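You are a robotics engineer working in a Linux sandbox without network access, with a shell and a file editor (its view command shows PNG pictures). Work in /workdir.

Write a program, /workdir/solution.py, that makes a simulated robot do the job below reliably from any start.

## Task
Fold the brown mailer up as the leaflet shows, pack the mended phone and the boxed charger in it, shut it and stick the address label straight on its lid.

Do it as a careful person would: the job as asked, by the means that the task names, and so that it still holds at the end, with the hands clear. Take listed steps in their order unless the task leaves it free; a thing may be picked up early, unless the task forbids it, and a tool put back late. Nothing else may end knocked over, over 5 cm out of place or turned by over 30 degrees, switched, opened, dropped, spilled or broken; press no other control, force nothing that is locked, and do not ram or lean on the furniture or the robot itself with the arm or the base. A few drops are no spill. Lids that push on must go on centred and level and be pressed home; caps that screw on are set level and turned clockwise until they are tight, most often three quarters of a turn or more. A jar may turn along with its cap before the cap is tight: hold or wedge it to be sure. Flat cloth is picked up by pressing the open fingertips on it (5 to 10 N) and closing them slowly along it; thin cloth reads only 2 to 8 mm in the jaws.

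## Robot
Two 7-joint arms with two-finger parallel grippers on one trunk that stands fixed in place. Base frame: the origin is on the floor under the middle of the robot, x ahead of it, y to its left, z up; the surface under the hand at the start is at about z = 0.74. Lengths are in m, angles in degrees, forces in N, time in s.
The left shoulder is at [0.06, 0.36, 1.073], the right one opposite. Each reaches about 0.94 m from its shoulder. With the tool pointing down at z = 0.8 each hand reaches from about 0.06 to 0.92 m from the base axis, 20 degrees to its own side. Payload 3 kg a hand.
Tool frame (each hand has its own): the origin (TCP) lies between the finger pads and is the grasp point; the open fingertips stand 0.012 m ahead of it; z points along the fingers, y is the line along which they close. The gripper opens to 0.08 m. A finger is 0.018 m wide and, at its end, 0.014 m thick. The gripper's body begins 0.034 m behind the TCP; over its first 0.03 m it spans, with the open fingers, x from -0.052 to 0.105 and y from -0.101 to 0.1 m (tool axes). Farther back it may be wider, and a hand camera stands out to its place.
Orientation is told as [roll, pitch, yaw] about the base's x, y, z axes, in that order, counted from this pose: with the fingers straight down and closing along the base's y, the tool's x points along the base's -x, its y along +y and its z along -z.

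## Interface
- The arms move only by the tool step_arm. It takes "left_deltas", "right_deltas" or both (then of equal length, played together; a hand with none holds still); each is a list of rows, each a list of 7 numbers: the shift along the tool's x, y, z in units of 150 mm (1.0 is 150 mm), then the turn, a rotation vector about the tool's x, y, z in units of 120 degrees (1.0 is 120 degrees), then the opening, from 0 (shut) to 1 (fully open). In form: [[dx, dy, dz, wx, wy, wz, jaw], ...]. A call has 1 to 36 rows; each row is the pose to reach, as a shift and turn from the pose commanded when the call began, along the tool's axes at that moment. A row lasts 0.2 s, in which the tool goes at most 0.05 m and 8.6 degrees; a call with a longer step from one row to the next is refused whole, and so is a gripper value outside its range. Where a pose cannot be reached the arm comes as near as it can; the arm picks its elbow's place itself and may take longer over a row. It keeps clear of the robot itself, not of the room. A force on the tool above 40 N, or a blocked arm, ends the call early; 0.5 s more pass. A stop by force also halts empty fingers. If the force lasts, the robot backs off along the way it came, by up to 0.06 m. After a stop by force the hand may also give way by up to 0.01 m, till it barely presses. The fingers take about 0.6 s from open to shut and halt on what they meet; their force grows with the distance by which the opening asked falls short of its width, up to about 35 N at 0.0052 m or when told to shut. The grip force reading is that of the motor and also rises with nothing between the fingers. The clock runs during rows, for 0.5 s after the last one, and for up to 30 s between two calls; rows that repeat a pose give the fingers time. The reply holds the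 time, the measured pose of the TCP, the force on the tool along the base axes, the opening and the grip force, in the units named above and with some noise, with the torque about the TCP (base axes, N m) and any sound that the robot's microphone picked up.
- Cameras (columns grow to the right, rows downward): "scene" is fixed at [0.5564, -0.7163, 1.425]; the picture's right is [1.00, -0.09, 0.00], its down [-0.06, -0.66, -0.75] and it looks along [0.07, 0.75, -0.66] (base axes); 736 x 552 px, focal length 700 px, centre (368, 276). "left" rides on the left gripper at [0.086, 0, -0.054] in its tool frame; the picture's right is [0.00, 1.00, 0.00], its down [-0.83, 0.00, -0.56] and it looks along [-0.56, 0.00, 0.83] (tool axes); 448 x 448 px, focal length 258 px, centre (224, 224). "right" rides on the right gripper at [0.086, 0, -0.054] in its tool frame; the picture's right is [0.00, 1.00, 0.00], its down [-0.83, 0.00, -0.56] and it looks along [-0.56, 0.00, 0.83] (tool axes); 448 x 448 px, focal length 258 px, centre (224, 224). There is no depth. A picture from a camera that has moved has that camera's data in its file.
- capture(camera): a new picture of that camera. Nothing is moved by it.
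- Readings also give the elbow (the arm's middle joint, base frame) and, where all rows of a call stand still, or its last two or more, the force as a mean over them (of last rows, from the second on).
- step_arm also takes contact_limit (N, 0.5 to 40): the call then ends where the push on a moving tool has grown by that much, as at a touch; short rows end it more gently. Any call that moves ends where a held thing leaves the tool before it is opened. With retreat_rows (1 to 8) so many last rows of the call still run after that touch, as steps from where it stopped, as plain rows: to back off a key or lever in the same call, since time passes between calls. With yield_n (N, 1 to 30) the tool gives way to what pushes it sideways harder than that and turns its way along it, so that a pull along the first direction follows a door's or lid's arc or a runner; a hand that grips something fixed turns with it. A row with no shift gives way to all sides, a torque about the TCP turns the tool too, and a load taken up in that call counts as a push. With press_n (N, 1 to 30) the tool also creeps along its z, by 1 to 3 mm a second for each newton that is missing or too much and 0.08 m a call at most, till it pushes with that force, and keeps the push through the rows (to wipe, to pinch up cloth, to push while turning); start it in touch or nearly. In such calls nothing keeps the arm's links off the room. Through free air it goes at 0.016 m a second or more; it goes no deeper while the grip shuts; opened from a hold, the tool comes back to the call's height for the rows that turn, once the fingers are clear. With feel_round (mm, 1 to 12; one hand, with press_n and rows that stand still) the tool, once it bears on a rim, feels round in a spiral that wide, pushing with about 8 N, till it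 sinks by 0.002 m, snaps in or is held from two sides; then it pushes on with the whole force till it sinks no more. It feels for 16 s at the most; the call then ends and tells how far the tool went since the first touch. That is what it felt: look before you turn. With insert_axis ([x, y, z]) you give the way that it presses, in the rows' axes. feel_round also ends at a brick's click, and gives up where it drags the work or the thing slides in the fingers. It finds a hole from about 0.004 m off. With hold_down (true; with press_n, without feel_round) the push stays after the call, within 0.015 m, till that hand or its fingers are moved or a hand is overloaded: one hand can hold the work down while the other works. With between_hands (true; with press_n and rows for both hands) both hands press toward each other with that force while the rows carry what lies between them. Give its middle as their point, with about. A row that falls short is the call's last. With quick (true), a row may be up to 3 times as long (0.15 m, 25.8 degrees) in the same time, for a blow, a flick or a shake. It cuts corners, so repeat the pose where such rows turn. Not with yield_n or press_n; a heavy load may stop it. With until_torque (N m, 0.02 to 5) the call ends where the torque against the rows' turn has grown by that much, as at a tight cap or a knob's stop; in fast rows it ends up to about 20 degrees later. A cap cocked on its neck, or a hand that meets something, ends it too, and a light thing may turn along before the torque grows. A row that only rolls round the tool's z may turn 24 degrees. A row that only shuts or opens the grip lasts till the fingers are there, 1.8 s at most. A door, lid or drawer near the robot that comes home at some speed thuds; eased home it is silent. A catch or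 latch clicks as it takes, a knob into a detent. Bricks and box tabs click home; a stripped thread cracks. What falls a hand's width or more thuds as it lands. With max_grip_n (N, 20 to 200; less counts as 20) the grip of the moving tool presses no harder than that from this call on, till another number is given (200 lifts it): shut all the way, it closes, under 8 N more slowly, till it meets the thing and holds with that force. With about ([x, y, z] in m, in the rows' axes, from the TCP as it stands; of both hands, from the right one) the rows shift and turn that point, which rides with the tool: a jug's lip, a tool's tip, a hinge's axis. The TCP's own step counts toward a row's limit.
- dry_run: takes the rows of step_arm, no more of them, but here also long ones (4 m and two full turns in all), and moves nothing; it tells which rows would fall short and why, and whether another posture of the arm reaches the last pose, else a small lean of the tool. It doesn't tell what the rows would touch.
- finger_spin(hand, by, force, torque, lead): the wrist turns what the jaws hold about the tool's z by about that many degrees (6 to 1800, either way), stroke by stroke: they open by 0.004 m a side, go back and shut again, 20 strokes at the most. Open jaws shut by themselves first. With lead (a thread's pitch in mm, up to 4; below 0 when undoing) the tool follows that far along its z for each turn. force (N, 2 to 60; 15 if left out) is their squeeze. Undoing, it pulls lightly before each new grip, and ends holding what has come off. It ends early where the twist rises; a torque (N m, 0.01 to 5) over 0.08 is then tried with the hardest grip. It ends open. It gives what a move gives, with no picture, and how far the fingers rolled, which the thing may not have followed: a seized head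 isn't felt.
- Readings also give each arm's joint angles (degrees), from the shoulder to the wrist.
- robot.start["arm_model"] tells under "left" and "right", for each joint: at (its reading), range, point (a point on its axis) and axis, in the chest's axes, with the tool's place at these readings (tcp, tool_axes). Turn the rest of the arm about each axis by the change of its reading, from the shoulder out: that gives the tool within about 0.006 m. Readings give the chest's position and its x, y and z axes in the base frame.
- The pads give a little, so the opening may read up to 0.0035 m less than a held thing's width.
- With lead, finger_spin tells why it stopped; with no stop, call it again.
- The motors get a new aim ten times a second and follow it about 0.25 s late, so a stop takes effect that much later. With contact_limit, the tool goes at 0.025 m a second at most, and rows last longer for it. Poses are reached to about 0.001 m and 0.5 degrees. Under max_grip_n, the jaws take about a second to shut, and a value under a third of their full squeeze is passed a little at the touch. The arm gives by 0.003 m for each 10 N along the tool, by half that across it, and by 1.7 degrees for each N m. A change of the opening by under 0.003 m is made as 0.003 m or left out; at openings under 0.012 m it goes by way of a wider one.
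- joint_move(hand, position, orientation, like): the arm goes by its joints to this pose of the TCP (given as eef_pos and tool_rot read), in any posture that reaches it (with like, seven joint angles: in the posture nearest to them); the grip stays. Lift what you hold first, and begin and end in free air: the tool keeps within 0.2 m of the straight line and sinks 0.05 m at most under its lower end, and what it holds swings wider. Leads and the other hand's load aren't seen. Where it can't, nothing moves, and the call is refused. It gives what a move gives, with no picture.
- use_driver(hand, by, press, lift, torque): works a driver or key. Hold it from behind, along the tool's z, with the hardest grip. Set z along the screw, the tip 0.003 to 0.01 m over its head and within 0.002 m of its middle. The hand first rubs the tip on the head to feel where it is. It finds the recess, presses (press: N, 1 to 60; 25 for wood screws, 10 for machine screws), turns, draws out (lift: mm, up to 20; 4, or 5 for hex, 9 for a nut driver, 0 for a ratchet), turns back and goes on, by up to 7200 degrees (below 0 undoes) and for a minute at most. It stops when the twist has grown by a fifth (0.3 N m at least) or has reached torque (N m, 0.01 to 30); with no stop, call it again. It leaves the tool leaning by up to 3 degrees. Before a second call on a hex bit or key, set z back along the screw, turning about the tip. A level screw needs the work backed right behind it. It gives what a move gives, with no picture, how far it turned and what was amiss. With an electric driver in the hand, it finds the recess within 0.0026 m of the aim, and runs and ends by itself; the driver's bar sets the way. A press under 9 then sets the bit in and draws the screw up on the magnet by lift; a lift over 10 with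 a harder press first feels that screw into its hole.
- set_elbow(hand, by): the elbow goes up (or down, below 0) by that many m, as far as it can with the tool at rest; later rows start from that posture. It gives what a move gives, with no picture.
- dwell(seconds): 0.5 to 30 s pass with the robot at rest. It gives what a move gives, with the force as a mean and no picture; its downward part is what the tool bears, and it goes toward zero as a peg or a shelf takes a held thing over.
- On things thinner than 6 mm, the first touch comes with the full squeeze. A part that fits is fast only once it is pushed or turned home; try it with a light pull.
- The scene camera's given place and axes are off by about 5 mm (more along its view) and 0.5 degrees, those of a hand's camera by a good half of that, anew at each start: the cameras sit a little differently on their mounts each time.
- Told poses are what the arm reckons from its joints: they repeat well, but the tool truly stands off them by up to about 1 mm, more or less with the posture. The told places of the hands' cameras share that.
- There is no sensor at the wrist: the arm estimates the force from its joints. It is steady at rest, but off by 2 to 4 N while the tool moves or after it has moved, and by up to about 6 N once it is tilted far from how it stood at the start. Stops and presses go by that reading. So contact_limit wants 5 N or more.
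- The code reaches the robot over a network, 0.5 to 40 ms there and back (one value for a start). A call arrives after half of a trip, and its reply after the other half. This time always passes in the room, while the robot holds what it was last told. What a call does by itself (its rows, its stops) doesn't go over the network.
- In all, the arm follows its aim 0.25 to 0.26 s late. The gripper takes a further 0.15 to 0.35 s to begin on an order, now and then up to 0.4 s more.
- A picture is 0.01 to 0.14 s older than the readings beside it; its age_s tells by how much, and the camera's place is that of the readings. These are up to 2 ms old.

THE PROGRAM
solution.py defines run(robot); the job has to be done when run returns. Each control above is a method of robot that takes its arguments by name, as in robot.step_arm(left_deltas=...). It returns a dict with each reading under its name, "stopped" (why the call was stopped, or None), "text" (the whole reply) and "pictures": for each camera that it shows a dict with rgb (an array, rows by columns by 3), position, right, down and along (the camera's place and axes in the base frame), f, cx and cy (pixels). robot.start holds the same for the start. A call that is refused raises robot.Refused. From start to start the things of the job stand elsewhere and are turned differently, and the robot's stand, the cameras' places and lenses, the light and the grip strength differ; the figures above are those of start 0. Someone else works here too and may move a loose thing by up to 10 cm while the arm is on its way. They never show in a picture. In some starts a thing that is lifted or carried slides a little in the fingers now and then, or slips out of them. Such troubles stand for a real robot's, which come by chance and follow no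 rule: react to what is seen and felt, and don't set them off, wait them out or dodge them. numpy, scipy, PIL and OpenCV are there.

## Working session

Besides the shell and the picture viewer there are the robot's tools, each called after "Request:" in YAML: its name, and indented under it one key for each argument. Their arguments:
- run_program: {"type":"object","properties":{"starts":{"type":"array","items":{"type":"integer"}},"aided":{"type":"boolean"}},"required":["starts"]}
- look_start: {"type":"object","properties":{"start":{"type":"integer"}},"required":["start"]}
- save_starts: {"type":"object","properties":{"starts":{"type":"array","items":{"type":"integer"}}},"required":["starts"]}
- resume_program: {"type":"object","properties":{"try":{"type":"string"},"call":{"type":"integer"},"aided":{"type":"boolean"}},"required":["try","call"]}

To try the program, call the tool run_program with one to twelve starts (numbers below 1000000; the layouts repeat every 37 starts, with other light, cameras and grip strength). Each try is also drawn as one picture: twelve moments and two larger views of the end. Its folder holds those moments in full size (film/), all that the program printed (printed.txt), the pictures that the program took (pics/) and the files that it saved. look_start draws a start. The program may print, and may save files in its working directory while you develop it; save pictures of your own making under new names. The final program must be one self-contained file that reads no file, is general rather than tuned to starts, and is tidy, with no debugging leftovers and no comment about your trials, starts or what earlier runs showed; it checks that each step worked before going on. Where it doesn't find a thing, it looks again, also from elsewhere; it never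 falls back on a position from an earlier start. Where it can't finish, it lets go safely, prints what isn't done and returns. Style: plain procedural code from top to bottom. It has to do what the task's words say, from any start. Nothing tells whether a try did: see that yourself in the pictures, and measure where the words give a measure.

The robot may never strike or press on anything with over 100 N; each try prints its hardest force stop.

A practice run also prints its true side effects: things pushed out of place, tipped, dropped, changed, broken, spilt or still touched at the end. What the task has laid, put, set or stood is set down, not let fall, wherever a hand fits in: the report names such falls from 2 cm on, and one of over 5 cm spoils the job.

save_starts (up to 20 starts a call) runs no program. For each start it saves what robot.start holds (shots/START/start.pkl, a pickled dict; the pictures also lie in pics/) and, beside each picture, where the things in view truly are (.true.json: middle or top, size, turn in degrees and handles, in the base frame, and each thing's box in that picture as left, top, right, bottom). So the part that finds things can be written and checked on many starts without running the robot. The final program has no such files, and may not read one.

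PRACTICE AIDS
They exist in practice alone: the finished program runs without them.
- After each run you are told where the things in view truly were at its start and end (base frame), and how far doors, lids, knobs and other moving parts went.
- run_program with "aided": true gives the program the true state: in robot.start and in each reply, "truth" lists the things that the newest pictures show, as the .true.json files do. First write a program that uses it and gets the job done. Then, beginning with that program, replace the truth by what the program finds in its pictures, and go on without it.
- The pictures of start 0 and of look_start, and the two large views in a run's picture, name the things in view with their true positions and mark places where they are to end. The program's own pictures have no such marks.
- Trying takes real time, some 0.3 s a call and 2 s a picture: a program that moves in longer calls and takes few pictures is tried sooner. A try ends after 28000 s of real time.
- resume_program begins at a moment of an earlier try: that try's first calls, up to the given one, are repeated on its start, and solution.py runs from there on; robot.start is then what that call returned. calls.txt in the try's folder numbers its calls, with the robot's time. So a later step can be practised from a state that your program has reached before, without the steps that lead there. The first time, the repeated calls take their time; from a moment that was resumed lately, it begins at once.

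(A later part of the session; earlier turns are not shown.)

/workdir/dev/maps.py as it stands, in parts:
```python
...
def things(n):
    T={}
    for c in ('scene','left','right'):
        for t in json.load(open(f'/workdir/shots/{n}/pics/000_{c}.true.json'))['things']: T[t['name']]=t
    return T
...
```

```bash
cd /workdir; cat dev/fold.py dev/lid.py dev/label.py
```

```text
def pin(hand, point, opening=80, lean=15, newtons=22, camera=0, toward=0):
    """Press the fingertips on a point of the mailer and keep them there."""
    travel(hand, raised(at(hand, point, camera, (lean, toward), (9, 0), opening), 6))
    touch_down(hand, 14, 8)
    hold_down(hand, newtons)


def pin_side(hand):
    pin(hand, (128, 0, 3), opening=66)


def stand_clear(hand, point=(210, -60, 170)):
    travel(hand, at(hand, point, -90, opening=aim[hand][2]), height=150)


def lift_edge(hand, pusher, length, bite=3., run_up=9):
    """Stand a flat panel up: kink it by the friction of a fingertip on its free edge, then push from under the edge.

    pusher(out, z) is the hand's pose with the fingertip that far out from the crease and at that height.
    """
    travel(hand, pusher(length + run_up, 8))
    floor = 8 - touch_down(hand, 14) + .6
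    go(hand, pusher(length + run_up, floor), pusher(length + 6, floor))
    go(hand, pusher(length - bite, floor), step=3)
    state('in')
    go(hand, *[pusher((length - bite) * cos(a), floor + (length - bite) * sin(a)) for a in range(6, 61, 6)])
    state('60')
    go(hand, pusher(length + 12, length * .8), pusher(length + 12, floor + 14), pusher(length + 8, floor + 4), step=15)
    state('rest')
    go(hand, *[pusher(length * cos(a) + 1.5 * sin(a), floor + max(4, length * sin(a) - 14)) for a in range(18, 91, 6)])
    state('90')


def fold_front_wall():
    def pusher(out, z):
        return at(RIGHT, (30, -51.5 - out, z), 0, finger=(0, -13))
    def on_wall(angle, radius, drop=0):
        return pusher(radius * cos(angle) + 1.5 * sin(angle), 1.5 + radius * sin(angle) - 1.5 * cos(angle) - drop)
    stand_clear(RIGHT)
    pin(LEFT, (38, 55, 3), lean=22, newtons=25)
    lift_edge(RIGHT, pusher, 58, bite=4)
    go(RIGHT, pusher(40, 40), pusher(68, 30), step=10)
    state('rest')
    true_frame()
    pin(LEFT, (38, 112, 3), lean=22, newtons=25)
    go(RIGHT, on_wall(22, 66, 10), *[on_wall(a, 56, 10) for a in range(25, 91, 5)])
    state('90')
    go(RIGHT, *[on_wall(a, 53, (a - 95) / 15) for a in range(95, 141, 5)])
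    state('140', 'fw lfe rfe')
    level = aim[RIGHT][0][2]
    go(RIGHT, *[raised(on_wall(a, 53), level - on_wall(a, 53)[0][2]) for a in np.linspace(140, 160, 14)], *[(None, None, None)] * 16, press_n=30, hold_down=True)
    state('164', 'fw lfe rfe')
    go(RIGHT, *[on_wall(a, 50) for a in range(140, 59, -10)])
    state('rest')


def flip_back_ear(side):
    def pusher(out, z):
        return at(side, (87.5 + out, 73, z), -90, finger=(0, 13))
    lift_edge(side, pusher, 47.5)
    go(side, *[pusher(37 * cos(a), 3 + 37 * sin(a)) for a in range(110, 151, 10)], pusher(-45.5, 14), pusher(-47.5, 6))
    state('170')
    go(side, pusher(-37, 30), pusher(-12, 60), pusher(12, 70))
    state('rest')


def grip_front_wall(side):
    travel(side, at(side, (58, -55, 38), 0, (12, -30), opening=50))
    jaws(side, 0)
    hold_down(side, 20)


def let_go(hand, opening=40):
    jaws(hand, opening)
    go(hand, raised(aim[hand], 50))


def fold_front_ear(side):
    def finger_at(x, y, opening=80, z=27):
        return at(side, (x, y, z), 0, finger=(0, -opening / 2 - 6.5), opening=opening)
    def around(angle, radius=35):
        return finger_at(87.5 + radius * cos(angle), -56 + radius * sin(angle), np.interp(angle, (-40, 20), (10, 56)), np.interp(angle, (-45, 20), (21, 27)))
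    travel(side, around(-85))
    go(side, *[around(a) for a in range(-75, 46, 10)])
    state('45')
    go(side, *[around(a) for a in range(55, 116, 10)])
    state('115')
    go(side, *[finger_at(73, -24, o) for o in (48, 40, 30, 30)])
    state('closed')
    go(side, *[finger_at(x, -52.5 + o, o) for x, o in ((68, 26), (63, 21), (59, 16), (57, 12), (56, 8), (56, 6), (56, 6))])
    state('squeezed')
    go(side, *[finger_at(56, -56 + o, o) for o in (14, 24, 36, 50, 60, 60)])
    go(side, raised(aim[side], 60))
    state('rest')


def slide_mailer(hand, side, origin, axes):
    travel(hand, at(side, (87.5, 76, 16), -90, opening=40))
    jaws(hand, 0)
    go(hand, raised(aim[hand], 2))
    place, rotation, _ = aim[hand]
    change = axes @ frame['axes'].T
    go(hand, (origin + change @ (place - frame['origin']), change @ rotation, 0), step=20, swing=6)
    go(hand, raised(aim[hand], -2))
    jaws(hand, 30)
    go(hand, raised(aim[hand], 60))


def on_back_ear(angle, press=0):
    """Left hand's pose with its inner fingertip on the slanted edge of the left back ear."""
    out, up = 37 - .56 * press, 45.6 - .83 * press
    point = (87.5, 51.5 + up * cos(angle) - out * sin(angle), 1.5 + up * sin(angle) + out * cos(angle))
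    return at(LEFT, point, -90, (np.interp(angle, (0, 90), (12, 28)), -90), (9, 46.5), 80)


def push_back_wall_upright(angle, last=95):
    down = list(map(float, aim[LEFT][1].T @ vec(0, 0, -1)))
    rise = aim[LEFT][0][2] - on_back_ear(angle)[0][2]
    go(LEFT, *[raised(on_back_ear(a), rise) for a in np.linspace(angle, last, 16)], press_n=15, insert_axis=down)
    state('90')
    hold_down(LEFT, 18)
    state('held')


def raise_back_wall():
    travel(LEFT, on_back_ear(0, -8))
    go(LEFT, on_back_ear(0, 2), step=3)
    state('on')
    go(LEFT, *[on_back_ear(a, 2) for a in range(5, 56, 5)])
    state('55')
    push_back_wall_upright(52, 99)
    reading.update(robot.dwell(seconds=3))
    go(LEFT, *[on_back_ear(a, -4 - (90 - a) / 4) for a in range(90, 39, -10)])
    state('rest')


def hold_back_wall(angle=47):
    travel(LEFT, on_back_ear(angle, -10))
    touch_down(LEFT, 25, 5)
    state('touch')
    push_back_wall_upright(angle)


def beside_box(side, x, z, lean=0):
    """Pose that pushes a side panel inward. The left hand leans forward, clear of the upright lid."""
    if side == RIGHT:
        return at(side, (x, 0, z), 0, (lean, 0), (-9, 0), 70)
    return at(side, (x, -41, z), 0, (np.hypot(lean, 20), np.degrees(np.arctan2(-20, lean))), (-9, 13))


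def flip_inner_wall(side):
    def pusher(out, z, lean=0):
        return beside_box(side, 155.6 + out, z, lean)
    lift_edge(side, pusher, 56)
    go(side, *[pusher(42 * cos(a), 3 + 42 * sin(a), (a - 90) / 3.5) for a in range(100, 161, 10)], pusher(-35.6, 18, 21))
    touch_down(side, 10, 8)
    hold_down(side, 30)
    state('170')


def lift_outer_wall(side):
    def pusher(out, z):
        return beside_box(side, 91 + out, z)
    lift_edge(side, pusher, 66, run_up=48)
    go(side, *[(None, None, None)] * 8)
    go(side, pusher(59, 40), pusher(84, 40), step=10)
    state('rest')


def roll_side(side, y=-12):
    def on_inner(angle, height):
        hinge = vec(np.interp(angle, (235, 270), (90, 84.5)), np.interp(angle, (235, 270), (66, 62)))
        span = vec(93, height) - hinge - 35 * vec(cos(angle), sin(angle)) - 1.5 * vec(sin(angle), -cos(angle))
        return clamp(93, height, np.degrees(np.arctan2(-span[1], span[0])), np.hypot(*span))
    def clamp(x, z, lean, opening):
        return at(side, (x, y, z), -90, (lean, 0), (0, -opening / 2), opening)
    travel(side, clamp(162, 62, 35, 80))
    go(side, clamp(140, 28, 35, 80), clamp(120, 36, 35, 80), clamp(93, 45, 35, 80), step=8)
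    state('90')
    go(side, *[clamp(93, 45, 35, o) for o in (70, 60, 52, 52)])
    go(side, *[on_inner(*p) for p in np.linspace((185, 45), (230, 35), 10)])
    fine('230', side)
    mark('230')
    if side == RIGHT:
        ease_back_wall(5)
        fine('eased', side)
    go(side, *[on_inner(*p) for p in np.linspace((230, 35), (268, 27), 9)])
    fine('268', side)
    go(side, at(side, (88, y, 27), -90, opening=7), (None, None, None))
    jaws(side, 11)
    go(side, raised(aim[side], -7))
    fine('squeezed', side)


def lock_side(side):
    roll_side(side)
    mark('rolled')
    for _ in range(3):
        for opening, newtons in ((11, 20), (0, 10), (10, 30)):
            go(side, *[(None, None, opening)] * 10, press_n=newtons, hold_down=True)
            fine('pressed', side)
        if 'click' in reading['text']:
            break
    jaws(side, 30)
    go(side, raised(aim[side], 70))
    fine('rest', side)


def pin_wall_top(side, y=-30, lean=20):
    travel(side, at(side, (88, y, 68), -90, (lean, -90), (9, 46.5), 80))
    touch_down(side, 14, 8)
    hold_down(side, 25)


def ease_back_wall(degrees):
    place = measured(LEFT)[0]
    go(LEFT, *[(None, None, None)] * 8, press_n=7, insert_axis=list(map(float, aim[LEFT][1].T @ vec(0, 0, -1))))
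    print('   unloaded', (measured(LEFT)[0] - place) @ frame['axes'], force(LEFT) @ frame['axes'])
    fine('unloaded', RIGHT)
    go(LEFT, (aim[LEFT][0] + frame['axes'] @ vec(0, 45.6, 37) * np.radians(degrees), None, None), (None, None, None), step=1)
    print('   eased', (measured(LEFT)[0] - place) @ frame['axes'], force(LEFT) @ frame['axes'])


def on_lid(angle, along, out=0, x=0):
    """Point that far along the lid from its hinge and that far off its inner face. The angle is 0 upright, 90 shut."""
    return vec(x, 52.4 - along * sin(angle) - out * cos(angle), 59.5 + along * cos(angle) - out * sin(angle))


def crease_wing(side):
    def holding(angle, opening=0, back=0):
        return at(side, on_lid(0, 63, 32 * sin(angle), 79.5 + 32 * cos(angle)), -angle, (25, -angle), opening=opening, back=back)
    travel(side, holding(0, 36, 30), 240)
    go(side, holding(0, 36), step=10)
    jaws(side, 0)
    state('gripped', 'li ll rl tf')
    go(side, *[holding(a) for a in range(8, 113, 8)], *[(None, None, None)] * 10)
    state('112', 'li ll rl tf')
    go(side, *[holding(a) for a in range(104, 59, -8)])
    jaws(side, 24)
    go(side, holding(64, 24, 50))
    state('rest', 'li ll rl tf')


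def crease_tuck(side):
    def holding(angle, opening=0, back=0):
        lean = -angle / 6
        return at(side, on_lid(angle, 99.7) + 26 * vec(0, -sin(lean), cos(lean)), 0, (lean, -90), opening=opening, back=back)
    travel(side, holding(0, 36, 35), 240)
    go(side, holding(0, 36), step=10)
    jaws(side, 0)
    state('gripped', 'li ll rl tf')
    go(side, *[holding(a) for a in range(-8, -109, -5)], *[(None, None, None)] * 12)
    state('back', 'li ll rl tf')
    go(side, *[holding(a) for a in range(-100, -64, 5)])
    jaws(side, 36)
    go(side, holding(-65, 36, 50))
    state('rest', 'li ll rl tf')


def pick(thing, bite):
    """Take a thing across its width with the left hand."""
    place, yaw, (width, _, height) = thing
    bearing = (yaw + 90 - 135 + 90) % 180 + 45
    pose = vec(*place[:2], frame['origin'][2] + height - bite + 12), spin(bearing - 180) @ DOWN, 76
    travel(LEFT, pose, 200)
    jaws(LEFT, 0)
    print('   gap', gap(LEFT), force(LEFT))
    go(LEFT, raised(aim[LEFT], 120), step=25)
    print('   gap', gap(LEFT), force(LEFT))


def put_in(camera, z, opening):
    travel(LEFT, at(LEFT, (0, 2, 100), camera), 200)
    go(LEFT, at(LEFT, (0, 2, z + 12), camera), step=10)
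    state('above', 'li ll rl tf')
    print('   touch', touch_down(LEFT, 14, 5), local(measured(LEFT)[0]))
    state('down', 'li ll rl tf')
    jaws(LEFT, opening)
    go(LEFT, raised(aim[LEFT], 120), step=15)
    state('out', 'li ll rl tf')
    for n in ('mended phone', 'boxed charger'):
        if n in TRUTH: print('   ', n, local(vec(*TRUTH[n]['centre']) * 1000), TRUTH[n]['yaw'], TRUTH[n].get('tilt'))


def stand_lid_up(side):
    def pusher(angle, gap=0):
        return at(side, on_lid(angle, 99.7, x=20) + (0, gap - 1, -14), -90, (np.interp(angle, (-60, 0), (22, 0)), 90), (9, 0))
    travel(side, pusher(-66, 30), 240)
    go(side, *[pusher(a) for a in range(-66, 23, 4)], *[(None, None, None)] * 10)
    state('up', 'li ll rl tf')
    go(side, *[pusher(a) for a in range(14, -35, -8)])
    go(side, raised(aim[side], 80))
    state('rest', 'li ll rl tf')


def guide_wings_in():
    def both(*way, **options):
        move({side: [at(side, point, -7, (lean, -7), (-9, 0)) for *point, lean in way] for side in NAME}, **options)
    for side in NAME:
        travel(side, at(side, (135, 20, 112), -7, (28, -7), (-9, 0)), 230)
    both((108, 20, 112, 28), (77, 20, 112, 28), step=8)
    state('in', 'li ll rl tf')
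    both((77, 10, 97, 28), step=3)
    state('20', 'li ll rl tf')
    both((77, -4, 87, 28), (77, -15, 75, 28), step=3)
    state('40', 'li ll rl tf')
    both((95, -23, 72, 10), (95, -32, 63, 10), step=3)
    state('52', 'li ll rl tf')
    go(RIGHT, *[at(RIGHT, point, -7, (10, -7), (-9, 0)) for point in ((100, -32, 80), (150, -32, 160))], step=12)
    state('rest', 'li ll rl tf')


def tuck_in(side):
    def on_top(angle):
        return on_lid(angle, 68, -1.5, 40)
    def clamp(angle, tuck):
        rear = on_top(angle)
        front = on_lid(angle, 99.7 + 30 * cos(tuck) + 1.5 * sin(tuck), 30 * sin(tuck) - 1.5 * cos(tuck), 40)
        span = rear - front
        return holding(rear, np.degrees(np.arctan2(span[2], span[1])), np.linalg.norm(span))
    def holding(rear, lean, opening):
        return at(side, rear, 0, (lean, -90), (0, -opening / 2), opening)
    travel(side, raised(holding(on_top(52), 0, 80), 12), 190)
    go(side, holding(on_top(52), 0, 80), step=4)
    state('50', 'li ll rl tf')
    go(side, *[clamp(52, t) for t in range(55, 121, 5)], *[(None, None, None)] * 3)
    state('115', 'li ll rl tf')
    go(LEFT, *[at(LEFT, point, -7, (10, -7), (-9, 0)) for point in ((100, -32, 80), (170, -32, 160))], step=12)
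    state('alone', 'li ll rl tf')
    go(side, *[clamp(a, 120) for a in range(54, 65, 2)])
    state('64', 'li ll rl tf')
    go(side, *[holding(on_top(a), lean, o) for a, lean, o in np.linspace((64, 28, 40), (72, 8, 80), 10)])
    state('72', 'li ll rl tf')
    go(side, *[holding(on_top(a), 8, 80) for a in range(74, 87, 3)])
    state('86', 'li ll rl tf')
    go(side, *[holding(on_top(a), 8, 80) for a in range(87, 92)], *[(None, None, None)] * 8)
    state('pressed', 'li ll rl tf')
    go(side, raised(aim[side], 60), step=10)
    state('rest', 'li ll rl tf')


def lstate(tag, cams=('right', 'left')):
    T = truth(cams); t = T.get('address label')
    print(tag, t and (local(vec(*t['centre']) * 1000).round(1), t['yaw'], t['tilt'], t['foot_top_z']), 'gap %.1f' % gap(RIGHT), (force(RIGHT) @ frame['axes']).round(), (force(LEFT) @ frame['axes']).round(), 'lid', T.get('brown mailer lid', {}).get('now'))


def take_label(tilt=55):
    def holding(y, z=0, opening=0):
        return at(RIGHT, (0, y - 38, 79.5 + z), 0, (tilt, -90), opening=opening)
    travel(RIGHT, holding(-25, -2, 26), 170)
    go(RIGHT, holding(15, -2, 26), holding(15, 0, 26), step=8)
    jaws(RIGHT, 0)
    lstate('shut')
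    go(RIGHT, holding(15 + 90 * (1 - sin(tilt)), 90 * cos(tilt)), step=4)
    lstate('peeled')


def lay_label(tilt=55):
    def holding(laid, opening=0, by=(0, 0, 0)):
        return at(RIGHT, vec(22, 40 - laid - (62 - laid) * sin(tilt), 62 + (62 - laid) * cos(tilt)) + by, 0, (tilt, -90), opening=opening)
    def presser(y, z):
        return at(LEFT, (-22, y, z), 60, (35, 60), (9, 0))
    travel(RIGHT, holding(0, 0, (0, 2, 14)), 190)
    lstate('above')
    go(RIGHT, holding(0, 0, (0, 1, 3)), holding(5), holding(38), step=2)
    lstate('laid')
    travel(LEFT, presser(27, 72), 190)
    print('   touch', touch_down(LEFT, 22, 6))
    hold_down(LEFT, 10)
    lstate('pressed')
    go(RIGHT, holding(38, 8, (0, 0, 2)), (None, None, None), (None, None, None))
    lstate('opened')
    go(RIGHT, holding(38, 8, (0, -12, 1)), step=2)
    lstate('back')
    go(RIGHT, holding(38, 8, (0, -35, 1)), step=2)
    lstate('free')
    go(RIGHT, holding(38, 8, (60, -45, 80)))
    down = list(map(float, aim[LEFT][1].T @ vec(0, 0, -1)))
    go(LEFT, (aim[LEFT][0] + frame['axes'] @ vec(0, -58, -3), None, None), step=3, press_n=8, insert_axis=down)
    lstate('wiped')
    go(LEFT, raised(aim[LEFT], 90), step=10)
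    lstate('end')
```

```bash
cd /workdir; cat dev/sim.py dev/play.py dev/tools.py dev/maps.py dev/kin.py; ls dev/states; cat dev/arm.py | head -60
```

```text
"""Rough replica (floating hands) with the robot's API, for designing paths."""
import numpy as np, mujoco, cv2, pickle, os
from scipy.spatial.transform import Rotation as Rot
from scipy.spatial import ConvexHull
R0 = np.diag([-1., 1., -1.])
def rect(x0, x1, y0, y1): return [(x0, y0), (x1, y0), (x1, y1), (x0, y1)]
PAN = {'base': (None, None, None, 0, [rect(-82, 82, -51.5, 51.5)] + [[(s * x, y) for x, y in r] for s in (1, -1) for r in (rect(82, 87, 11, 51.5), rect(82, 87, -51.5, -11), rect(87, 91, -51.5, 51.5))]),
       'front wall': ('base', (0, -51.5), (-1, 0, 0), 175, [rect(-87.5, -10, -109.5, -51.5), rect(10, 87.5, -109.5, -51.5), rect(-10, 10, -100, -51.5)]),
       'back wall': ('base', (0, 51.5), (1, 0, 0), 175, [rect(-87.5, 87.5, 51.5, 109.4)]),
       'lid': ('back wall', (0, 109.4), (1, 0, 0), 159, [rect(-79.5, 79.5, 109.4, 209.1)]),
       'tuck flap': ('lid', (0, 209.1), (1, 0, 0), 149, [[(-74.5, 209.1), (74.5, 209.1), (74.5, 239), (68.6, 253), (54.5, 259), (-54.5, 259), (-68.6, 253), (-74.5, 239)]])}
for s, n in ((1, 'right'), (-1, 'left')):
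    m = lambda P, t=1: [[(s * x, t * y) for x, y in P]]
    ear = [(87.5, 54), (135, 54), (135, 90), (110, 106), (87.5, 107)]
    PAN[n + ' front ear'] = ('front wall', (s * 87.5, -54), (0, -s, 0), 53, m(ear, -1))
    PAN[n + ' back ear'] = ('back wall', (s * 87.5, 54), (0, -s, 0), 53, m(ear))
    PAN[n + ' outer wall'] = ('base', (s * 91, 0), (0, -s, 0), 103, m(rect(91, 149, -52, 52)))
    PAN[n + ' wall top'] = (n + ' outer wall', (s * 149, 0), (0, -s, 0), 100, m(rect(149, 155.6, -48, 48)))
    PAN[n + ' inner wall'] = (n + ' wall top', (s * 155.6, 0), (0, -s, 0), 96, m([(155.6, -48), (211.5, -45.5), (211.5, 45.5), (155.6, 48)]) + m(rect(211.5, 214, -8, 8)))
    PAN[n + ' lid wing'] = ('lid', (s * 79.5, 111), (0, -s, 0), 91, m([(79.5, 111), (100, 120), (117, 138), (128, 153), (128, 183), (79.5, 202)]))
def box(x0, x1, y0, y1, z0, z1): return [(x, y, z) for x in (x0, x1) for y in (y0, y1) for z in (z0, z1)]
def cyl(r, z0, z1, cx=0, cy=0): return [(cx + r * np.cos(a), cy + r * np.sin(a), z) for a in np.arange(12) * np.pi / 6 for z in (z0, z1)]
CAM = [tuple(np.array([86, 0, -54]) + Rot.from_euler('y', -34, degrees=True).apply(p)) for p in box(-18, 18, -18, 18, -24, 4)]
HAND = {'body': box(-19, 19, -97, 97, -34, -36) + box(-26, 26, -101, 101, -42, -60) + box(-31, 31, -85, 85, -70, -100) + box(-20, 20, -102, 102, -60, -100),
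        'sensor': box(-52, -30, -18, 18, -80, -40), 'camera': CAM, 'stalk': [(x, y, z + d) for x, z in ((28, -98), (90, -66)) for y in (-6, 6) for d in (-6, 6)],
        'link7': cyl(44, -100, -250), 'knob': box(-20, 20, 0, 90, -112, -150)}
FING = {'pad': box(-9, 9, 0, 13, -7, 12), 'slant': [(x, y, z) for x in (-9, 9) for y, z in ((6, -7), (13, -7), (15, -23), (24, -23))], 'mount': box(-10, 10, 10, 24, -34, -23)}
def build(mu_t, mu_c, mu_f):
    assets, S = [], {}
    def geom(name, pts, o=(0, 0, 0), extra=''):
        P = (np.array(pts, float) - o) / 1000; S[name] = P
        lo, hi = P.min(0), P.max(0)
        if len(P) == 8 and all(len(np.unique(P[:, i].round(6))) == 2 for i in range(3)):
            S[name] = P - (lo + hi) / 2
            return f'<geom name="{name}" type="box" pos="{" ".join(map(str, (lo + hi) / 2))}" size="{" ".join(map(str, (hi - lo) / 2))}" {extra}/>'
        assets.append(f'<mesh name="{name}" vertex="{" ".join(map(str, P.ravel()))}"/>')
        return f'<geom name="{name}" type="mesh" mesh="{name}" {extra}/>'
    def panel(n, po):
        par, piv, ax, L, polys = PAN[n]; o = np.array([*(piv or (0, 0)), 1.5])
        x = f'<body name="{n}" pos="{" ".join(map(str, (o - po) / 1000))}">'
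        x += '<freejoint name="mailer"/>' if par is None else f'<joint name="{n}" axis="{" ".join(map(str, ax))}" stiffness="{.4 * L / 175}" damping="{.004 * L / 175}" armature="2e-5" range="-100 172" frictionloss="{.003 * L / 175}"/>'
        for i, p in enumerate(polys): x += geom(f'{n}#{i}', [(a, b, z) for a, b in p for z in (0, 3)], o, f'density="170" friction="{mu_c}"')
        return x + ''.join(panel(k, o) for k in PAN if PAN[k][0] == n) + '</body>'
    w = panel('base', np.zeros(3))
    for h, ct in (('left', 2), ('right', 4)):
        e = f'contype="{ct}" conaffinity="{7 - ct}" density="1" '
        w += f'<body name="{h}" gravcomp="1"><freejoint name="{h}"/><inertial pos="0 0 0" mass="3" diaginertia=".03 .03 .03"/>' + ''.join(geom(f'{h[0].upper()}.{k}', v, extra=e + 'friction=".6"') for k, v in HAND.items())
        for s in (1, -1):
            w += f'<body name="{h}{s}" gravcomp="1"><joint name="{h}{s}" type="slide" axis="0 {s} 0" range="0 .04" damping="150"/><inertial pos="0 0 0" mass=".1" diaginertia="1e-4 1e-4 1e-4"/>'
            w += ''.join(geom(f'{h[0].upper()}.{k}{"+" if s > 0 else "-"}', [(x, s * y, z) for x, y, z in v], extra=e + f'friction="{mu_f}"') for k, v in FING.items()) + '</body>'
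        w += '</body>'
    for n, sz, ms in (('mended phone', (25, 59, 8.5), .1), ('boxed charger', (26, 37, 9.5), .05)):
        w += f'<body name="{n}"><freejoint name="{n}"/>' + geom(n, box(-sz[0], sz[0], -sz[1], sz[1], -sz[2], sz[2]), extra=f'mass="{ms}" friction=".5"') + '</body>'
    xml = f'''<mujoco><option timestep=".001" integrator="implicitfast" cone="elliptic" impratio="10"/><default><geom solref=".003 1" solimp=".98 .995 .001"/></default><asset>{"".join(assets)}</asset>
    <worldbody><geom name="table" type="box" pos=".925 0 .69" size=".5 1 .05" friction="{mu_t}" priority="1"/>{w}</worldbody>
    <equality>{"".join(f'<joint joint1="{h}1" joint2="{h}-1" solref=".004 1"/>' for h in ("left", "right"))}</equality></mujoco>'''
    return mujoco.MjModel.from_xml_string(xml)
class Refused(Exception): pass
class Robot:
    Refused = Refused
    def __init__(s, state=None, at=(.52, -.06, -90), mu_t=.6, mu_c=.55, mu_f=.6, angles=None, lock=None):
        s.m = m = build(mu_t, mu_c, mu_f); s.d = d = mujoco.MjData(m); s.sim = True
        s.hn = [n for n in PAN if n != 'base']; s.hq = np.array([m.joint(n).qposadr[0] for n in s.hn])
        s.put('mailer', (at[0], at[1], .7415), Rot.from_euler('z', at[2], degrees=True).as_matrix())
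        s.put('mended phone', (.5, .6, .7485), np.eye(3)); s.put('boxed charger', (.7, .6, .7495), np.eye(3))
        s.cmd = {'left': [np.array([.54, .25, 1.03]), R0, 1.], 'right': [np.array([.6, -.25, 1.]), R0, 1.]}
        for h in s.cmd:
            s.put(h, *s.cmd[h][:2])
            for k in (1, -1): d.joint(f'{h}{k}').qpos = .04
        s.push = {'left': np.zeros(3), 'right': np.zeros(3)}; s.rest = np.zeros(16); s.peak = np.zeros(16); s.age = np.zeros(16); s.hj = np.array([m.joint(n).id for n in s.hn]); s.hl = np.array([PAN[n][3] for n in s.hn]); s.aim = {h: list(c) for h, c in s.cmd.items()}; s.grip = {h: 21 for h in s.cmd}
        if state:
            z = pickle.load(open(f'/workdir/dev/states/{state}.pkl', 'rb')); d.qpos[:] = z['q']; s.rest = z['rest']; s.peak = z['peak']; s.age = z['age']; s.cmd = z['cmd']; s.push = z['push']; s.aim = z['aim']
        for n, (a, r) in (angles or {}).items(): i = s.hn.index(n); d.qpos[s.hq[i]] = np.radians(a); s.rest[i] = r; s.peak[i] = abs(r) / .6 + 13.5
        s.lock = lock or (z.get('lock') if state else None) or {}
        for n, a in s.lock.items():
            j = m.joint(n); i = s.hn.index(n); j.range[:] = np.radians([a - .2, a + .2]); m.jnt_solref[j.id] = (.003, 1); d.qpos[s.hq[i]] = np.radians(a); s.rest[i] = a; s.peak[i] = 150
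        s.F = {h: np.zeros(3) for h in s.cmd}; s.creep = z['creep'] if state else {h: np.zeros(3) for h in s.cmd}; s.touch = {}; s.frames = []; s.film = 0
        mujoco.mj_forward(m, d); s.run(.1); s.start = s.reply()
    def put(s, n, p, R): s.d.joint(n).qpos[:] = [*p, *Rot.from_matrix(R).as_quat(scalar_first=True)]
    def save(s, name):
        os.makedirs('/workdir/dev/states', exist_ok=True)
        pickle.dump(dict(lock=s.lock, q=s.d.qpos.copy(), rest=s.rest, creep=s.creep, peak=s.peak, age=s.age, cmd=s.cmd, push=s.push, aim=s.aim), open(f'/workdir/dev/states/{name}.pkl', 'wb'))
    def pose(s, h): b = s.d.body(h); return b.xpos.copy(), b.xmat.reshape(3, 3).copy()
    def run(s, T, goal=None, lim=40, F0=None):
        m, d = s.m, s.d; n = max(1, round(T / .005)); a0 = {h: list(a) for h, a in s.aim.items()}
        rv = {h: Rot.from_matrix(g[1] @ a0[h][1].T).as_rotvec() for h, g in (goal or {}).items()}
        for i in range(n):
            for h in s.cmd:
                if goal and h in goal:
                    t = (i + 1) / n; s.aim[h][0] = a0[h][0] + t * (goal[h][0] - a0[h][0]); s.aim[h][1] = cv2.Rodrigues(rv[h] * t)[0] @ a0[h][1]
                pn = np.linalg.norm(s.push[h])
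                if pn:
                    u = s.push[h] / pn; s.creep[h] += u * np.clip((pn + s.F[h] @ u) * .002, -.02, .02) * .005
                    if s.creep[h] @ u > .015: s.creep[h] = u * .015
                s.aim[h][2] += np.clip(s.cmd[h][2] - s.aim[h][2], -.005 / .6, .005 / .6)
            th = np.degrees(d.qpos[s.hq])
            s.peak = np.maximum(s.peak, np.abs(th)); work = np.abs(th - s.rest) > .6 * (.4 * s.peak + 8.1)
            s.age = np.where(work & (s.peak > 25), s.age + (1 - s.age) * .005 / 2.5, s.age); gain = .6 * (1 + .14 * s.age)
            s.rest = np.maximum(s.rest, np.where(th > 0, gain * (th - 13.5), -200)); s.rest = np.minimum(s.rest, np.where(th < 0, gain * (th + 13.5), 200))
            s.rest = np.where((th >= 0) & (s.rest > th + 14.5), th + 14.5, np.where((th <= 0) & (s.rest < th - 14.5), th - 14.5, s.rest))
            pk = np.maximum(s.peak, 13.5)
            m.jnt_stiffness[s.hj] = s.hl / 175 * .22 * np.interp(pk, (13.5, 20, 34, 62, 85, 117, 150), (1, .96, .87, .77, .68, .6, .52)) * (1 - .25 * s.age) / np.radians(.4 * pk + 8.1)
            m.qpos_spring[s.hq] = np.radians(s.rest)
            for k in range(5):
                for h in s.cmd:
                    b = d.body(h); R = b.xmat.reshape(3, 3); j = d.joint(h); e = s.aim[h][0] + s.creep[h] - b.xpos; z = R[:, 2]
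                    F = 6667 * e - 3334 * z * (z @ e); s.F[h] += .05 * (-F + 220 * j.qvel[:3] - s.F[h])
                    E = s.aim[h][1] @ R.T
                    b.xfrc_applied[:3] = F - 220 * j.qvel[:3]
                    b.xfrc_applied[3:] = 33.7 * .5 * np.array([E[2, 1] - E[1, 2], E[0, 2] - E[2, 0], E[1, 0] - E[0, 1]]) - 1.8 * R @ j.qvel[3:]
                    for q in (1, -1):
                        jj = d.joint(f'{h}{q}'); jj.qfrc_applied = min(s.grip[h], max(-s.grip[h], 13000 * (s.aim[h][2] * .04 - (.002 if s.aim[h][2] == 0 else 0) - jj.qpos[0])))
                mujoco.mj_step(m, d)
            if i % 10 == 0: s.log()
            for h in (goal or {}):
                if np.linalg.norm(s.F[h]) > 40: return f'{h} hand: force passed its limit at 40 N'
                if F0 and np.linalg.norm(s.F[h] - F0[h]) > lim: return 'the push grew by as much as was asked'
    def log(s):
        f = np.zeros(6); acc = {}
        for i in range(s.d.ncon):
            c = s.d.contact[i]; k = tuple(sorted(s.m.geom(g).name.split('#')[0] for g in c.geom)); mujoco.mj_contactForce(s.m, s.d, i, f); acc[k] = acc.get(k, 0) + f[0]
        for k, v in acc.items(): s.touch[k] = max(s.touch.get(k, 0), v)
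    def contacts(s, lim=1.):
        sh = lambda n: n if n[1] == '.' or ' ' not in n else ''.join(w[0] for w in n.split()[:-1]) + n.split()[-1][:2]
        o = ' '.join(f'{sh(a)}/{sh(b)}={v:.0f}' for (a, b), v in sorted(s.touch.items()) if v > lim and not ('table' in (a, b) and a[1] != '.') and not (a[1:5] == '.pad' and a[0] == getattr(s, 'quiet', ''))); s.touch = {}; return o
    def truth(s):
        out = [dict(name='brown mailer ' + n, now=round(float(np.degrees(s.d.qpos[q])), 1), moves='turns') for n, q in zip(s.hn, s.hq)]
        for n, b in (('brown mailer', 'base'), ('mended phone',) * 2, ('boxed charger',) * 2):
            p, R = s.pose(b); out.append(dict(name=n, centre=p, yaw=round(float(np.degrees(np.arctan2(R[1, 0], R[0, 0]))), 1), tilt=round(float(np.degrees(np.arccos(min(1, R[2, 2]))))))) 
        return out
    def reply(s, stopped=None):
        r = dict(stopped=stopped, text='', clock=s.d.time, truth=s.truth(), pictures={c: {} for c in ('left', 'right', 'scene')})
        for h in s.cmd:
            p, R = s.pose(h); r[h + '_eef_pos'] = p; r[h + '_tool_rot'] = Rot.from_matrix(R @ R0).as_euler('xyz', degrees=True)
            r[h + '_wrist_force'] = s.F[h].copy(); r[h + '_finger_gap'] = float(2 * s.d.joint(h + '1').qpos[0])
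        return r
    def capture(s, camera): return s.reply()
    def joint_move(s, hand, position, orientation, like):
        s.cmd[hand][:2] = np.array(position), Rot.from_euler('xyz', orientation, degrees=True).as_matrix() @ R0; s.push[hand] = np.zeros(3); s.creep[hand] = np.zeros(3)
        stop = s.run(1.5, {hand: s.cmd[hand]}); s.run(.15); return s.reply(stop)
    def dwell(s, seconds): s.run(min(seconds, 4)); return s.reply()
    def step_arm(s, left_deltas=None, right_deltas=None, contact_limit=None, press_n=None, hold_down=False, insert_axis=None, max_grip_n=None):
        rows = {h: r for h, r in (('left', left_deltas), ('right', right_deltas)) if r}; c0 = {h: list(s.cmd[h]) for h in rows}; F0 = {h: s.F[h].copy() for h in rows}; stop = None
        for h in rows:
            s.push[h] = np.zeros(3); s.aim[h][0] = s.aim[h][0] + s.creep[h]; s.creep[h] = np.zeros(3)
            if max_grip_n: s.grip[h] = min(35, max_grip_n)
        for i in range(len(next(iter(rows.values())))):
            T = .2
            for h, r in rows.items():
                r = np.array(r[i]); p, R = c0[h][0] + c0[h][1] @ r[:3] * .15, c0[h][1] @ Rot.from_rotvec(np.radians(r[3:6] * 120)).as_matrix()
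                dist = np.linalg.norm(p - s.cmd[h][0])
                if dist > .0501: raise Refused('step too long')
                if contact_limit: T = max(T, dist / .025)
                if dist < 1e-6 and r[6] != s.cmd[h][2]: T = max(T, .7)
                s.cmd[h] = [p, R, r[6]]
                if press_n: s.push[h] = c0[h][1] @ np.array(insert_axis or (0, 0, 1.)) * press_n
            stop = s.run(T, {h: s.cmd[h] for h in rows}, contact_limit or 99, F0 if contact_limit else None)
            if s.film and i % s.film == s.film - 1: s.snap()
            if stop: break
        if stop or press_n:
            for h in rows:
                s.cmd[h][:2] = s.pose(h)
                if stop: s.push[h] *= 0; s.aim[h][:2] = s.pose(h); s.creep[h] *= 0
        s.run(.25)
        if press_n and not hold_down:
            for h in rows: s.push[h] *= 0
        return s.reply(stop)
    view = dict(az=-90, el=25, c=(0, 30, 50), w=420)
    def snap(s, tag='', **kw): s.frames.append(render(s.m, s.d, tag, **{**s.view, **kw}))
    def sheet(s, most=16, cols=4, f="/workdir/view/a.png"):
        fr = s.frames if len(s.frames) <= most else [s.frames[int(i)] for i in np.linspace(0, len(s.frames) - 1, most)]
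        fr = fr + [fr[0] * 0] * (-len(fr) % cols); cv2.imwrite(f, np.vstack([np.hstack(fr[i:i + cols]) for i in range(0, len(fr), cols)])); s.frames = []
_H = {}
def render(m, d, tag, az, el, c, w, size=(400, 300), frame=None):
    """orthographic; az = direction (mailer frame) from which it is seen"""
    b = d.body('base'); yaw = np.arctan2(b.xmat[3], b.xmat[0]); o = np.array([*b.xpos[:2], .74]); M = Rot.from_euler('z', yaw).as_matrix()
    a, e = np.radians([az, el]); out = np.array([np.cos(a) * np.cos(e), np.sin(a) * np.cos(e), np.sin(e)]); rt = np.array([-np.sin(a), np.cos(a), 0]); A = np.array([rt, -np.cross(out, rt), out])
    img = np.full((size[1], size[0], 3), 235, np.uint8); zb = np.full(size[::-1], -1e9); idb = np.zeros(size[::-1], int); k = size[0] / w
    for g in range(1, m.ngeom):
        if g not in _H:
            P = np.array(box(-1, 1, -1, 1, -1, 1)) * m.geom_size[g] if m.geom_type[g] == 6 else m.mesh_vert[m.mesh_vertadr[m.geom_dataid[g]]:][:m.mesh_vertnum[m.geom_dataid[g]]].astype(float)
            _H[g] = P, ConvexHull(P)
        P, H = _H[g]; R = d.geom_xmat[g].reshape(3, 3); Q = (((P @ R.T + d.geom_xpos[g] - o) @ M) * 1000 - c) @ A.T * k + [size[0] / 2, size[1] / 2, 0]; N = H.equations[:, :3] @ R.T @ M @ A.T; nm = m.geom(g).name
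        col = np.array((230, 170, 150) if nm[:2] == 'L.' else (150, 150, 235) if nm[:2] == 'R.' else (90, 190, 90) if nm[:4] in ('mend', 'boxe') else (90, 160, 215))
        for t, n in zip(H.simplices, N):
            if n[2] < .02: continue
            T = Q[t]; x0, y0 = np.maximum(T[:, :2].min(0).astype(int), 0); x1, y1 = np.minimum(T[:, :2].max(0).astype(int) + 2, size)
            if x1 <= x0 or y1 <= y0: continue
            mk = np.zeros((y1 - y0, x1 - x0), np.uint8); cv2.fillConvexPoly(mk, ((T[:, :2] - [x0, y0]) * 16).astype(np.int32), 1, shift=4)
            yy, xx = np.mgrid[y0:y1, x0:x1]; z = np.clip(T[0, 2] - (n[0] * (xx - T[0, 0]) + n[1] * (yy - T[0, 1])) / n[2], T[:, 2].min(), T[:, 2].max()); ok = (mk > 0) & (z > zb[y0:y1, x0:x1])
            zb[y0:y1, x0:x1][ok] = z[ok]; idb[y0:y1, x0:x1][ok] = m.geom_bodyid[g]; img[y0:y1, x0:x1][ok] = col * (.65 + .35 * n @ np.array([.4, -.6, .69]))
    img[:-1, :-1][(idb[1:, :-1] != idb[:-1, :-1]) | (idb[:-1, 1:] != idb[:-1, :-1])] = 40
    cv2.putText(img, f'{tag} {d.time:.1f}', (3, 14), 0, .45, (0, 0, 0)); img[-1] = img[:, -1] = 0
    return img
import sys,time; sys.path.insert(0,'/workdir/dev')
import sim
for f in ('core','dbg','x','fold','lid'): exec(compile(open(f'/workdir/dev/{f}.py').read(),f,'exec'))
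STRICT=False
def begin(st=None,**kw):
    r=sim.Robot(st,**kw); start(r); true_frame(); return r
EARS={"front wall":(87,87),**{f"{a} {b} ear":(90,90 if b=="back" else 95) for a in("left","right") for b in("front","back")}}
HALF={"front wall":89,"back wall":89,**{f"right {b}":90 for b in("front ear","back ear","outer wall","wall top","inner wall")}}
BOX={**HALF,**{f"left {b}":90 for b in("front ear","back ear","outer wall","wall top","inner wall")}}
exec(sys.argv[1])
import json,numpy as np,cv2
from PIL import Image
def load(f):
    d=json.load(open(f[:-4]+'.json')); d={k:np.array(v) for k,v in d.items()}
    d['rgb']=np.array(Image.open(f).convert('RGB')); return d
def proj(c,P):
    q=P-c['position']; z=q@c['along']
    return np.stack([c['cx']+c['f']*(q@c['right'])/z, c['cy']+c['f']*(q@c['down'])/z],-1)
def rect(c,o,ex,ey,xs,ys):
    X,Y=np.meshgrid(xs,ys); P=o+X[...,None]*ex+Y[...,None]*ey
    u=proj(c,P).astype(np.float32)-.5
    return cv2.remap(c['rgb'],u[...,0],u[...,1],cv2.INTER_CUBIC)
import sys,json,numpy as np,cv2; sys.path.insert(0,'/workdir/dev')
from tools import *; from sim import PAN
def things(n):
    T={}
    for c in ('scene','left','right'):
        for t in json.load(open(f'/workdir/shots/{n}/pics/000_{c}.true.json'))['things']: T[t['name']]=t
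    return T
if __name__=='__main__':
  out=[];k=.0036
  ys=np.arange(.62,-.62,-k); xs=np.arange(1.1,.28,-k)
  for n in range(int(sys.argv[1]),int(sys.argv[2])):
    im=np.zeros((len(xs),len(ys),3),np.uint8)
    for c in ('left','right','scene'):
        C=load(f'/workdir/shots/{n}/pics/000_{c}.png')
        if c!='scene': C['rgb'][290:]=0
        a=rect(C,np.array([0,0,.74]),np.array([0,1.,0]),np.array([1.,0,0]),ys,xs); m=(a.sum(2)>0)&((im.sum(2)==0)); im[m]=a[m]
    im=im[...,::-1].copy(); px=lambda P:np.int32(np.c_[(.62-P[:,1])/k,(1.1-P[:,0])/k])
    for nm,t in things(n).items():
        if 'size' not in t or 'centre' not in t: continue
        a=np.radians(t['yaw']);R=np.array([[np.cos(a),-np.sin(a)],[np.sin(a),np.cos(a)]])
        if nm=='brown mailer':
            for p in PAN.values():
                for q in p[4]: cv2.polylines(im,[px(np.array(q)@R.T/1000+t['centre'][:2])],1,(255,255,255))
        else: cv2.polylines(im,[px(np.array([(1,1),(1,-1),(-1,-1),(-1,1)])*t['size'][:2]/2@R.T+t['centre'][:2])],1,(0,255,0) if nm[:4] in('mend','boxe') else (0,255,255) if 'label' in nm else (255,0,255))
    cv2.putText(im,str(n),(3,15),0,.6,(0,0,255),2); out.append(im)
  out+=[out[0]*0]*(-len(out)%5); cv2.imwrite('/workdir/view/a.png',np.vstack([np.hstack(out[i:i+5]) for i in range(0,len(out),5)]))
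"""kinematic pass: collects every commanded pose of the sequence in the mailer frame"""
import sys; sys.path.insert(0,'/workdir/dev')
import sim, arm
for f in ('core','dbg','x','fold','lid'): exec(compile(open(f'/workdir/dev/{f}.py').read(),f,'exec'))
POSES=[]; STEP=['']
def move(ways, step=40., swing=8., **o):
    for h,w in ways.items():
        rows=rows_along(h,w,step,swing)
        if 'contact_limit' in o: rows=rows[:max(1,int(len(rows)*.57))]
        POSES.extend((STEP[0],h,*r) for r in rows); aim[h]=rows[-1]
    return 'x' if 'contact_limit' in o else None
def cross(h,p,R): aim[h]=(p,R,aim[h][2])
def state(*a,**k): pass
fine=mark=true_frame=state
def measured(h): return aim[h][:2]
def force(h): return np.zeros(3)
class Rb:
    def dwell(s,**k): return {}
robot=Rb(); reading['text']='click'
frame.update(origin=vec(0,0,0),axes=np.eye(3))
for h in NAME: aim[h]=at(h,(200,0,250),0)
import io,contextlib
with contextlib.redirect_stdout(io.StringIO()):
  for s in '''pin_side(LEFT) flip_back_ear(RIGHT) pin_side(RIGHT) flip_back_ear(LEFT) fold_front_wall() grip_front_wall(LEFT) fold_front_ear(RIGHT) grip_front_wall(RIGHT) fold_front_ear(LEFT)
    flip_inner_wall(RIGHT) raise_back_wall() lift_outer_wall(RIGHT) hold_back_wall() lock_side(RIGHT) pin_wall_top(RIGHT) flip_inner_wall(LEFT) lift_outer_wall(LEFT) lock_side(LEFT) crease_wing(LEFT) pin_wall_top(LEFT) crease_wing(RIGHT) crease_tuck(RIGHT) pin_wall_top(LEFT,-44,25) stand_lid_up(RIGHT) guide_wings_in() tuck_in(RIGHT)'''.split():
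    STEP[0]=s; eval(s)
H=np.array(sum(sim.HAND.values(),[]),float)
def hull(p,R,o): return np.r_[H,[(x,s*(y+o/2),z) for v in sim.FING.values() for x,y,z in v for s in (1,-1)]]@R.T+p
exec(sys.argv[1])
creased.pkl
guided.pkl
packed.pkl
up.pkl
up2.pkl
up3.pkl
import numpy as np, pickle
from scipy.spatial.transform import Rotation as Rot
from scipy.optimize import least_squares
M=pickle.load(open('/workdir/shots/2/start.pkl','rb'))['arm_model']
C=np.array([0,0,1.073])
def fk(h,q):
    m=M[h]; R=np.eye(3); t=np.zeros(3); pts=[]
    for a,p,ax,x in zip(m['at'],m['point'],m['axis'],q):
        p=np.array(p); pts.append(R@p+t+C); r=Rot.from_rotvec(np.array(ax)*np.radians(x-a)).as_matrix()
        t=t+R@(p-r@p); R=R@r
    return R@np.array(m['tcp'])+t+C, R@np.array(m['tool_axes']).T, np.array(pts)
def swivel(h,q):
    P=fk(h,q)[2]; s,e,w=P[0],P[3],P[4]; u=(w-s)/np.linalg.norm(w-s); up=np.array([0,0,1.])-u*u[2]; up/=np.linalg.norm(up); v=e-s
    return np.degrees(np.arctan2(v@np.cross(u,up),v@up))*(1 if h=='right' else -1)
def ik(h,p,R,sw,q0):
    def f(q):
        a,b,_=fk(h,q); return np.r_[(a-p)*1000,Rot.from_matrix(b@R.T).as_rotvec(degrees=True),swivel(h,q)-sw]
    r=least_squares(f,q0); return r.x,r.cost
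```

View /workdir/start0/pics/000_scene.png

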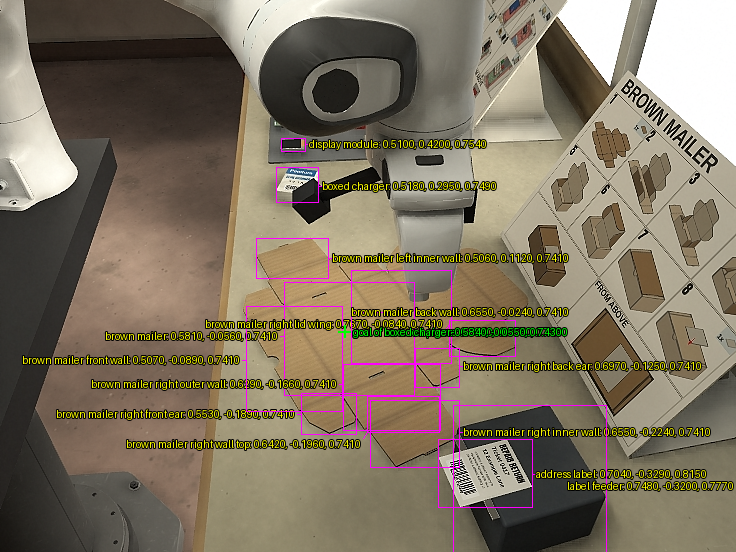

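```bash
cd /workdir; python3 dev/maps.py 0 20; cp view/a.png view/m1.png; python3 dev/maps.py 20 37; cp view/a.png view/m2.png; python3 -c "
import sys; sys.path.insert(0,'dev')
from maps import *
T=things(0)
for k,t in T.items():
    if 'brown mailer ' not in k: print(k,{a:b for a,b in t.items() if a not in ('name','box')})
"
```

```text
brown mailer {'centre': [0.581, -0.056, 0.741], 'size': [0.181, 0.103, 0.003], 'yaw': -66.0, 'tilt': 0, 'foot_top_z': [0.74, 0.743]}
mended phone {'centre': [0.752, 0.208, 0.748], 'size': [0.05, 0.118, 0.017], 'yaw': 139.0, 'tilt': 0, 'foot_top_z': [0.74, 0.757]}
boxed charger {'centre': [0.518, 0.295, 0.749], 'size': [0.052, 0.074, 0.019], 'yaw': -17.0, 'tilt': 0, 'foot_top_z': [0.74, 0.759]}
address label {'centre': [0.704, -0.329, 0.815], 'size': [0.058, 0.076, 0.0], 'yaw': -78.0, 'tilt': 0, 'foot_top_z': [0.815, 0.816]}
label feeder {'centre': [0.748, -0.32, 0.777], 'size': [0.12, 0.118, 0.075], 'yaw': -78.0, 'tilt': 0, 'foot_top_z': [0.74, 0.815]}
display module {'centre': [0.51, 0.42, 0.754], 'size': [0.035, 0.043, 0.005], 'yaw': 90.0, 'tilt': 0, 'foot_top_z': [0.752, 0.757]}
```

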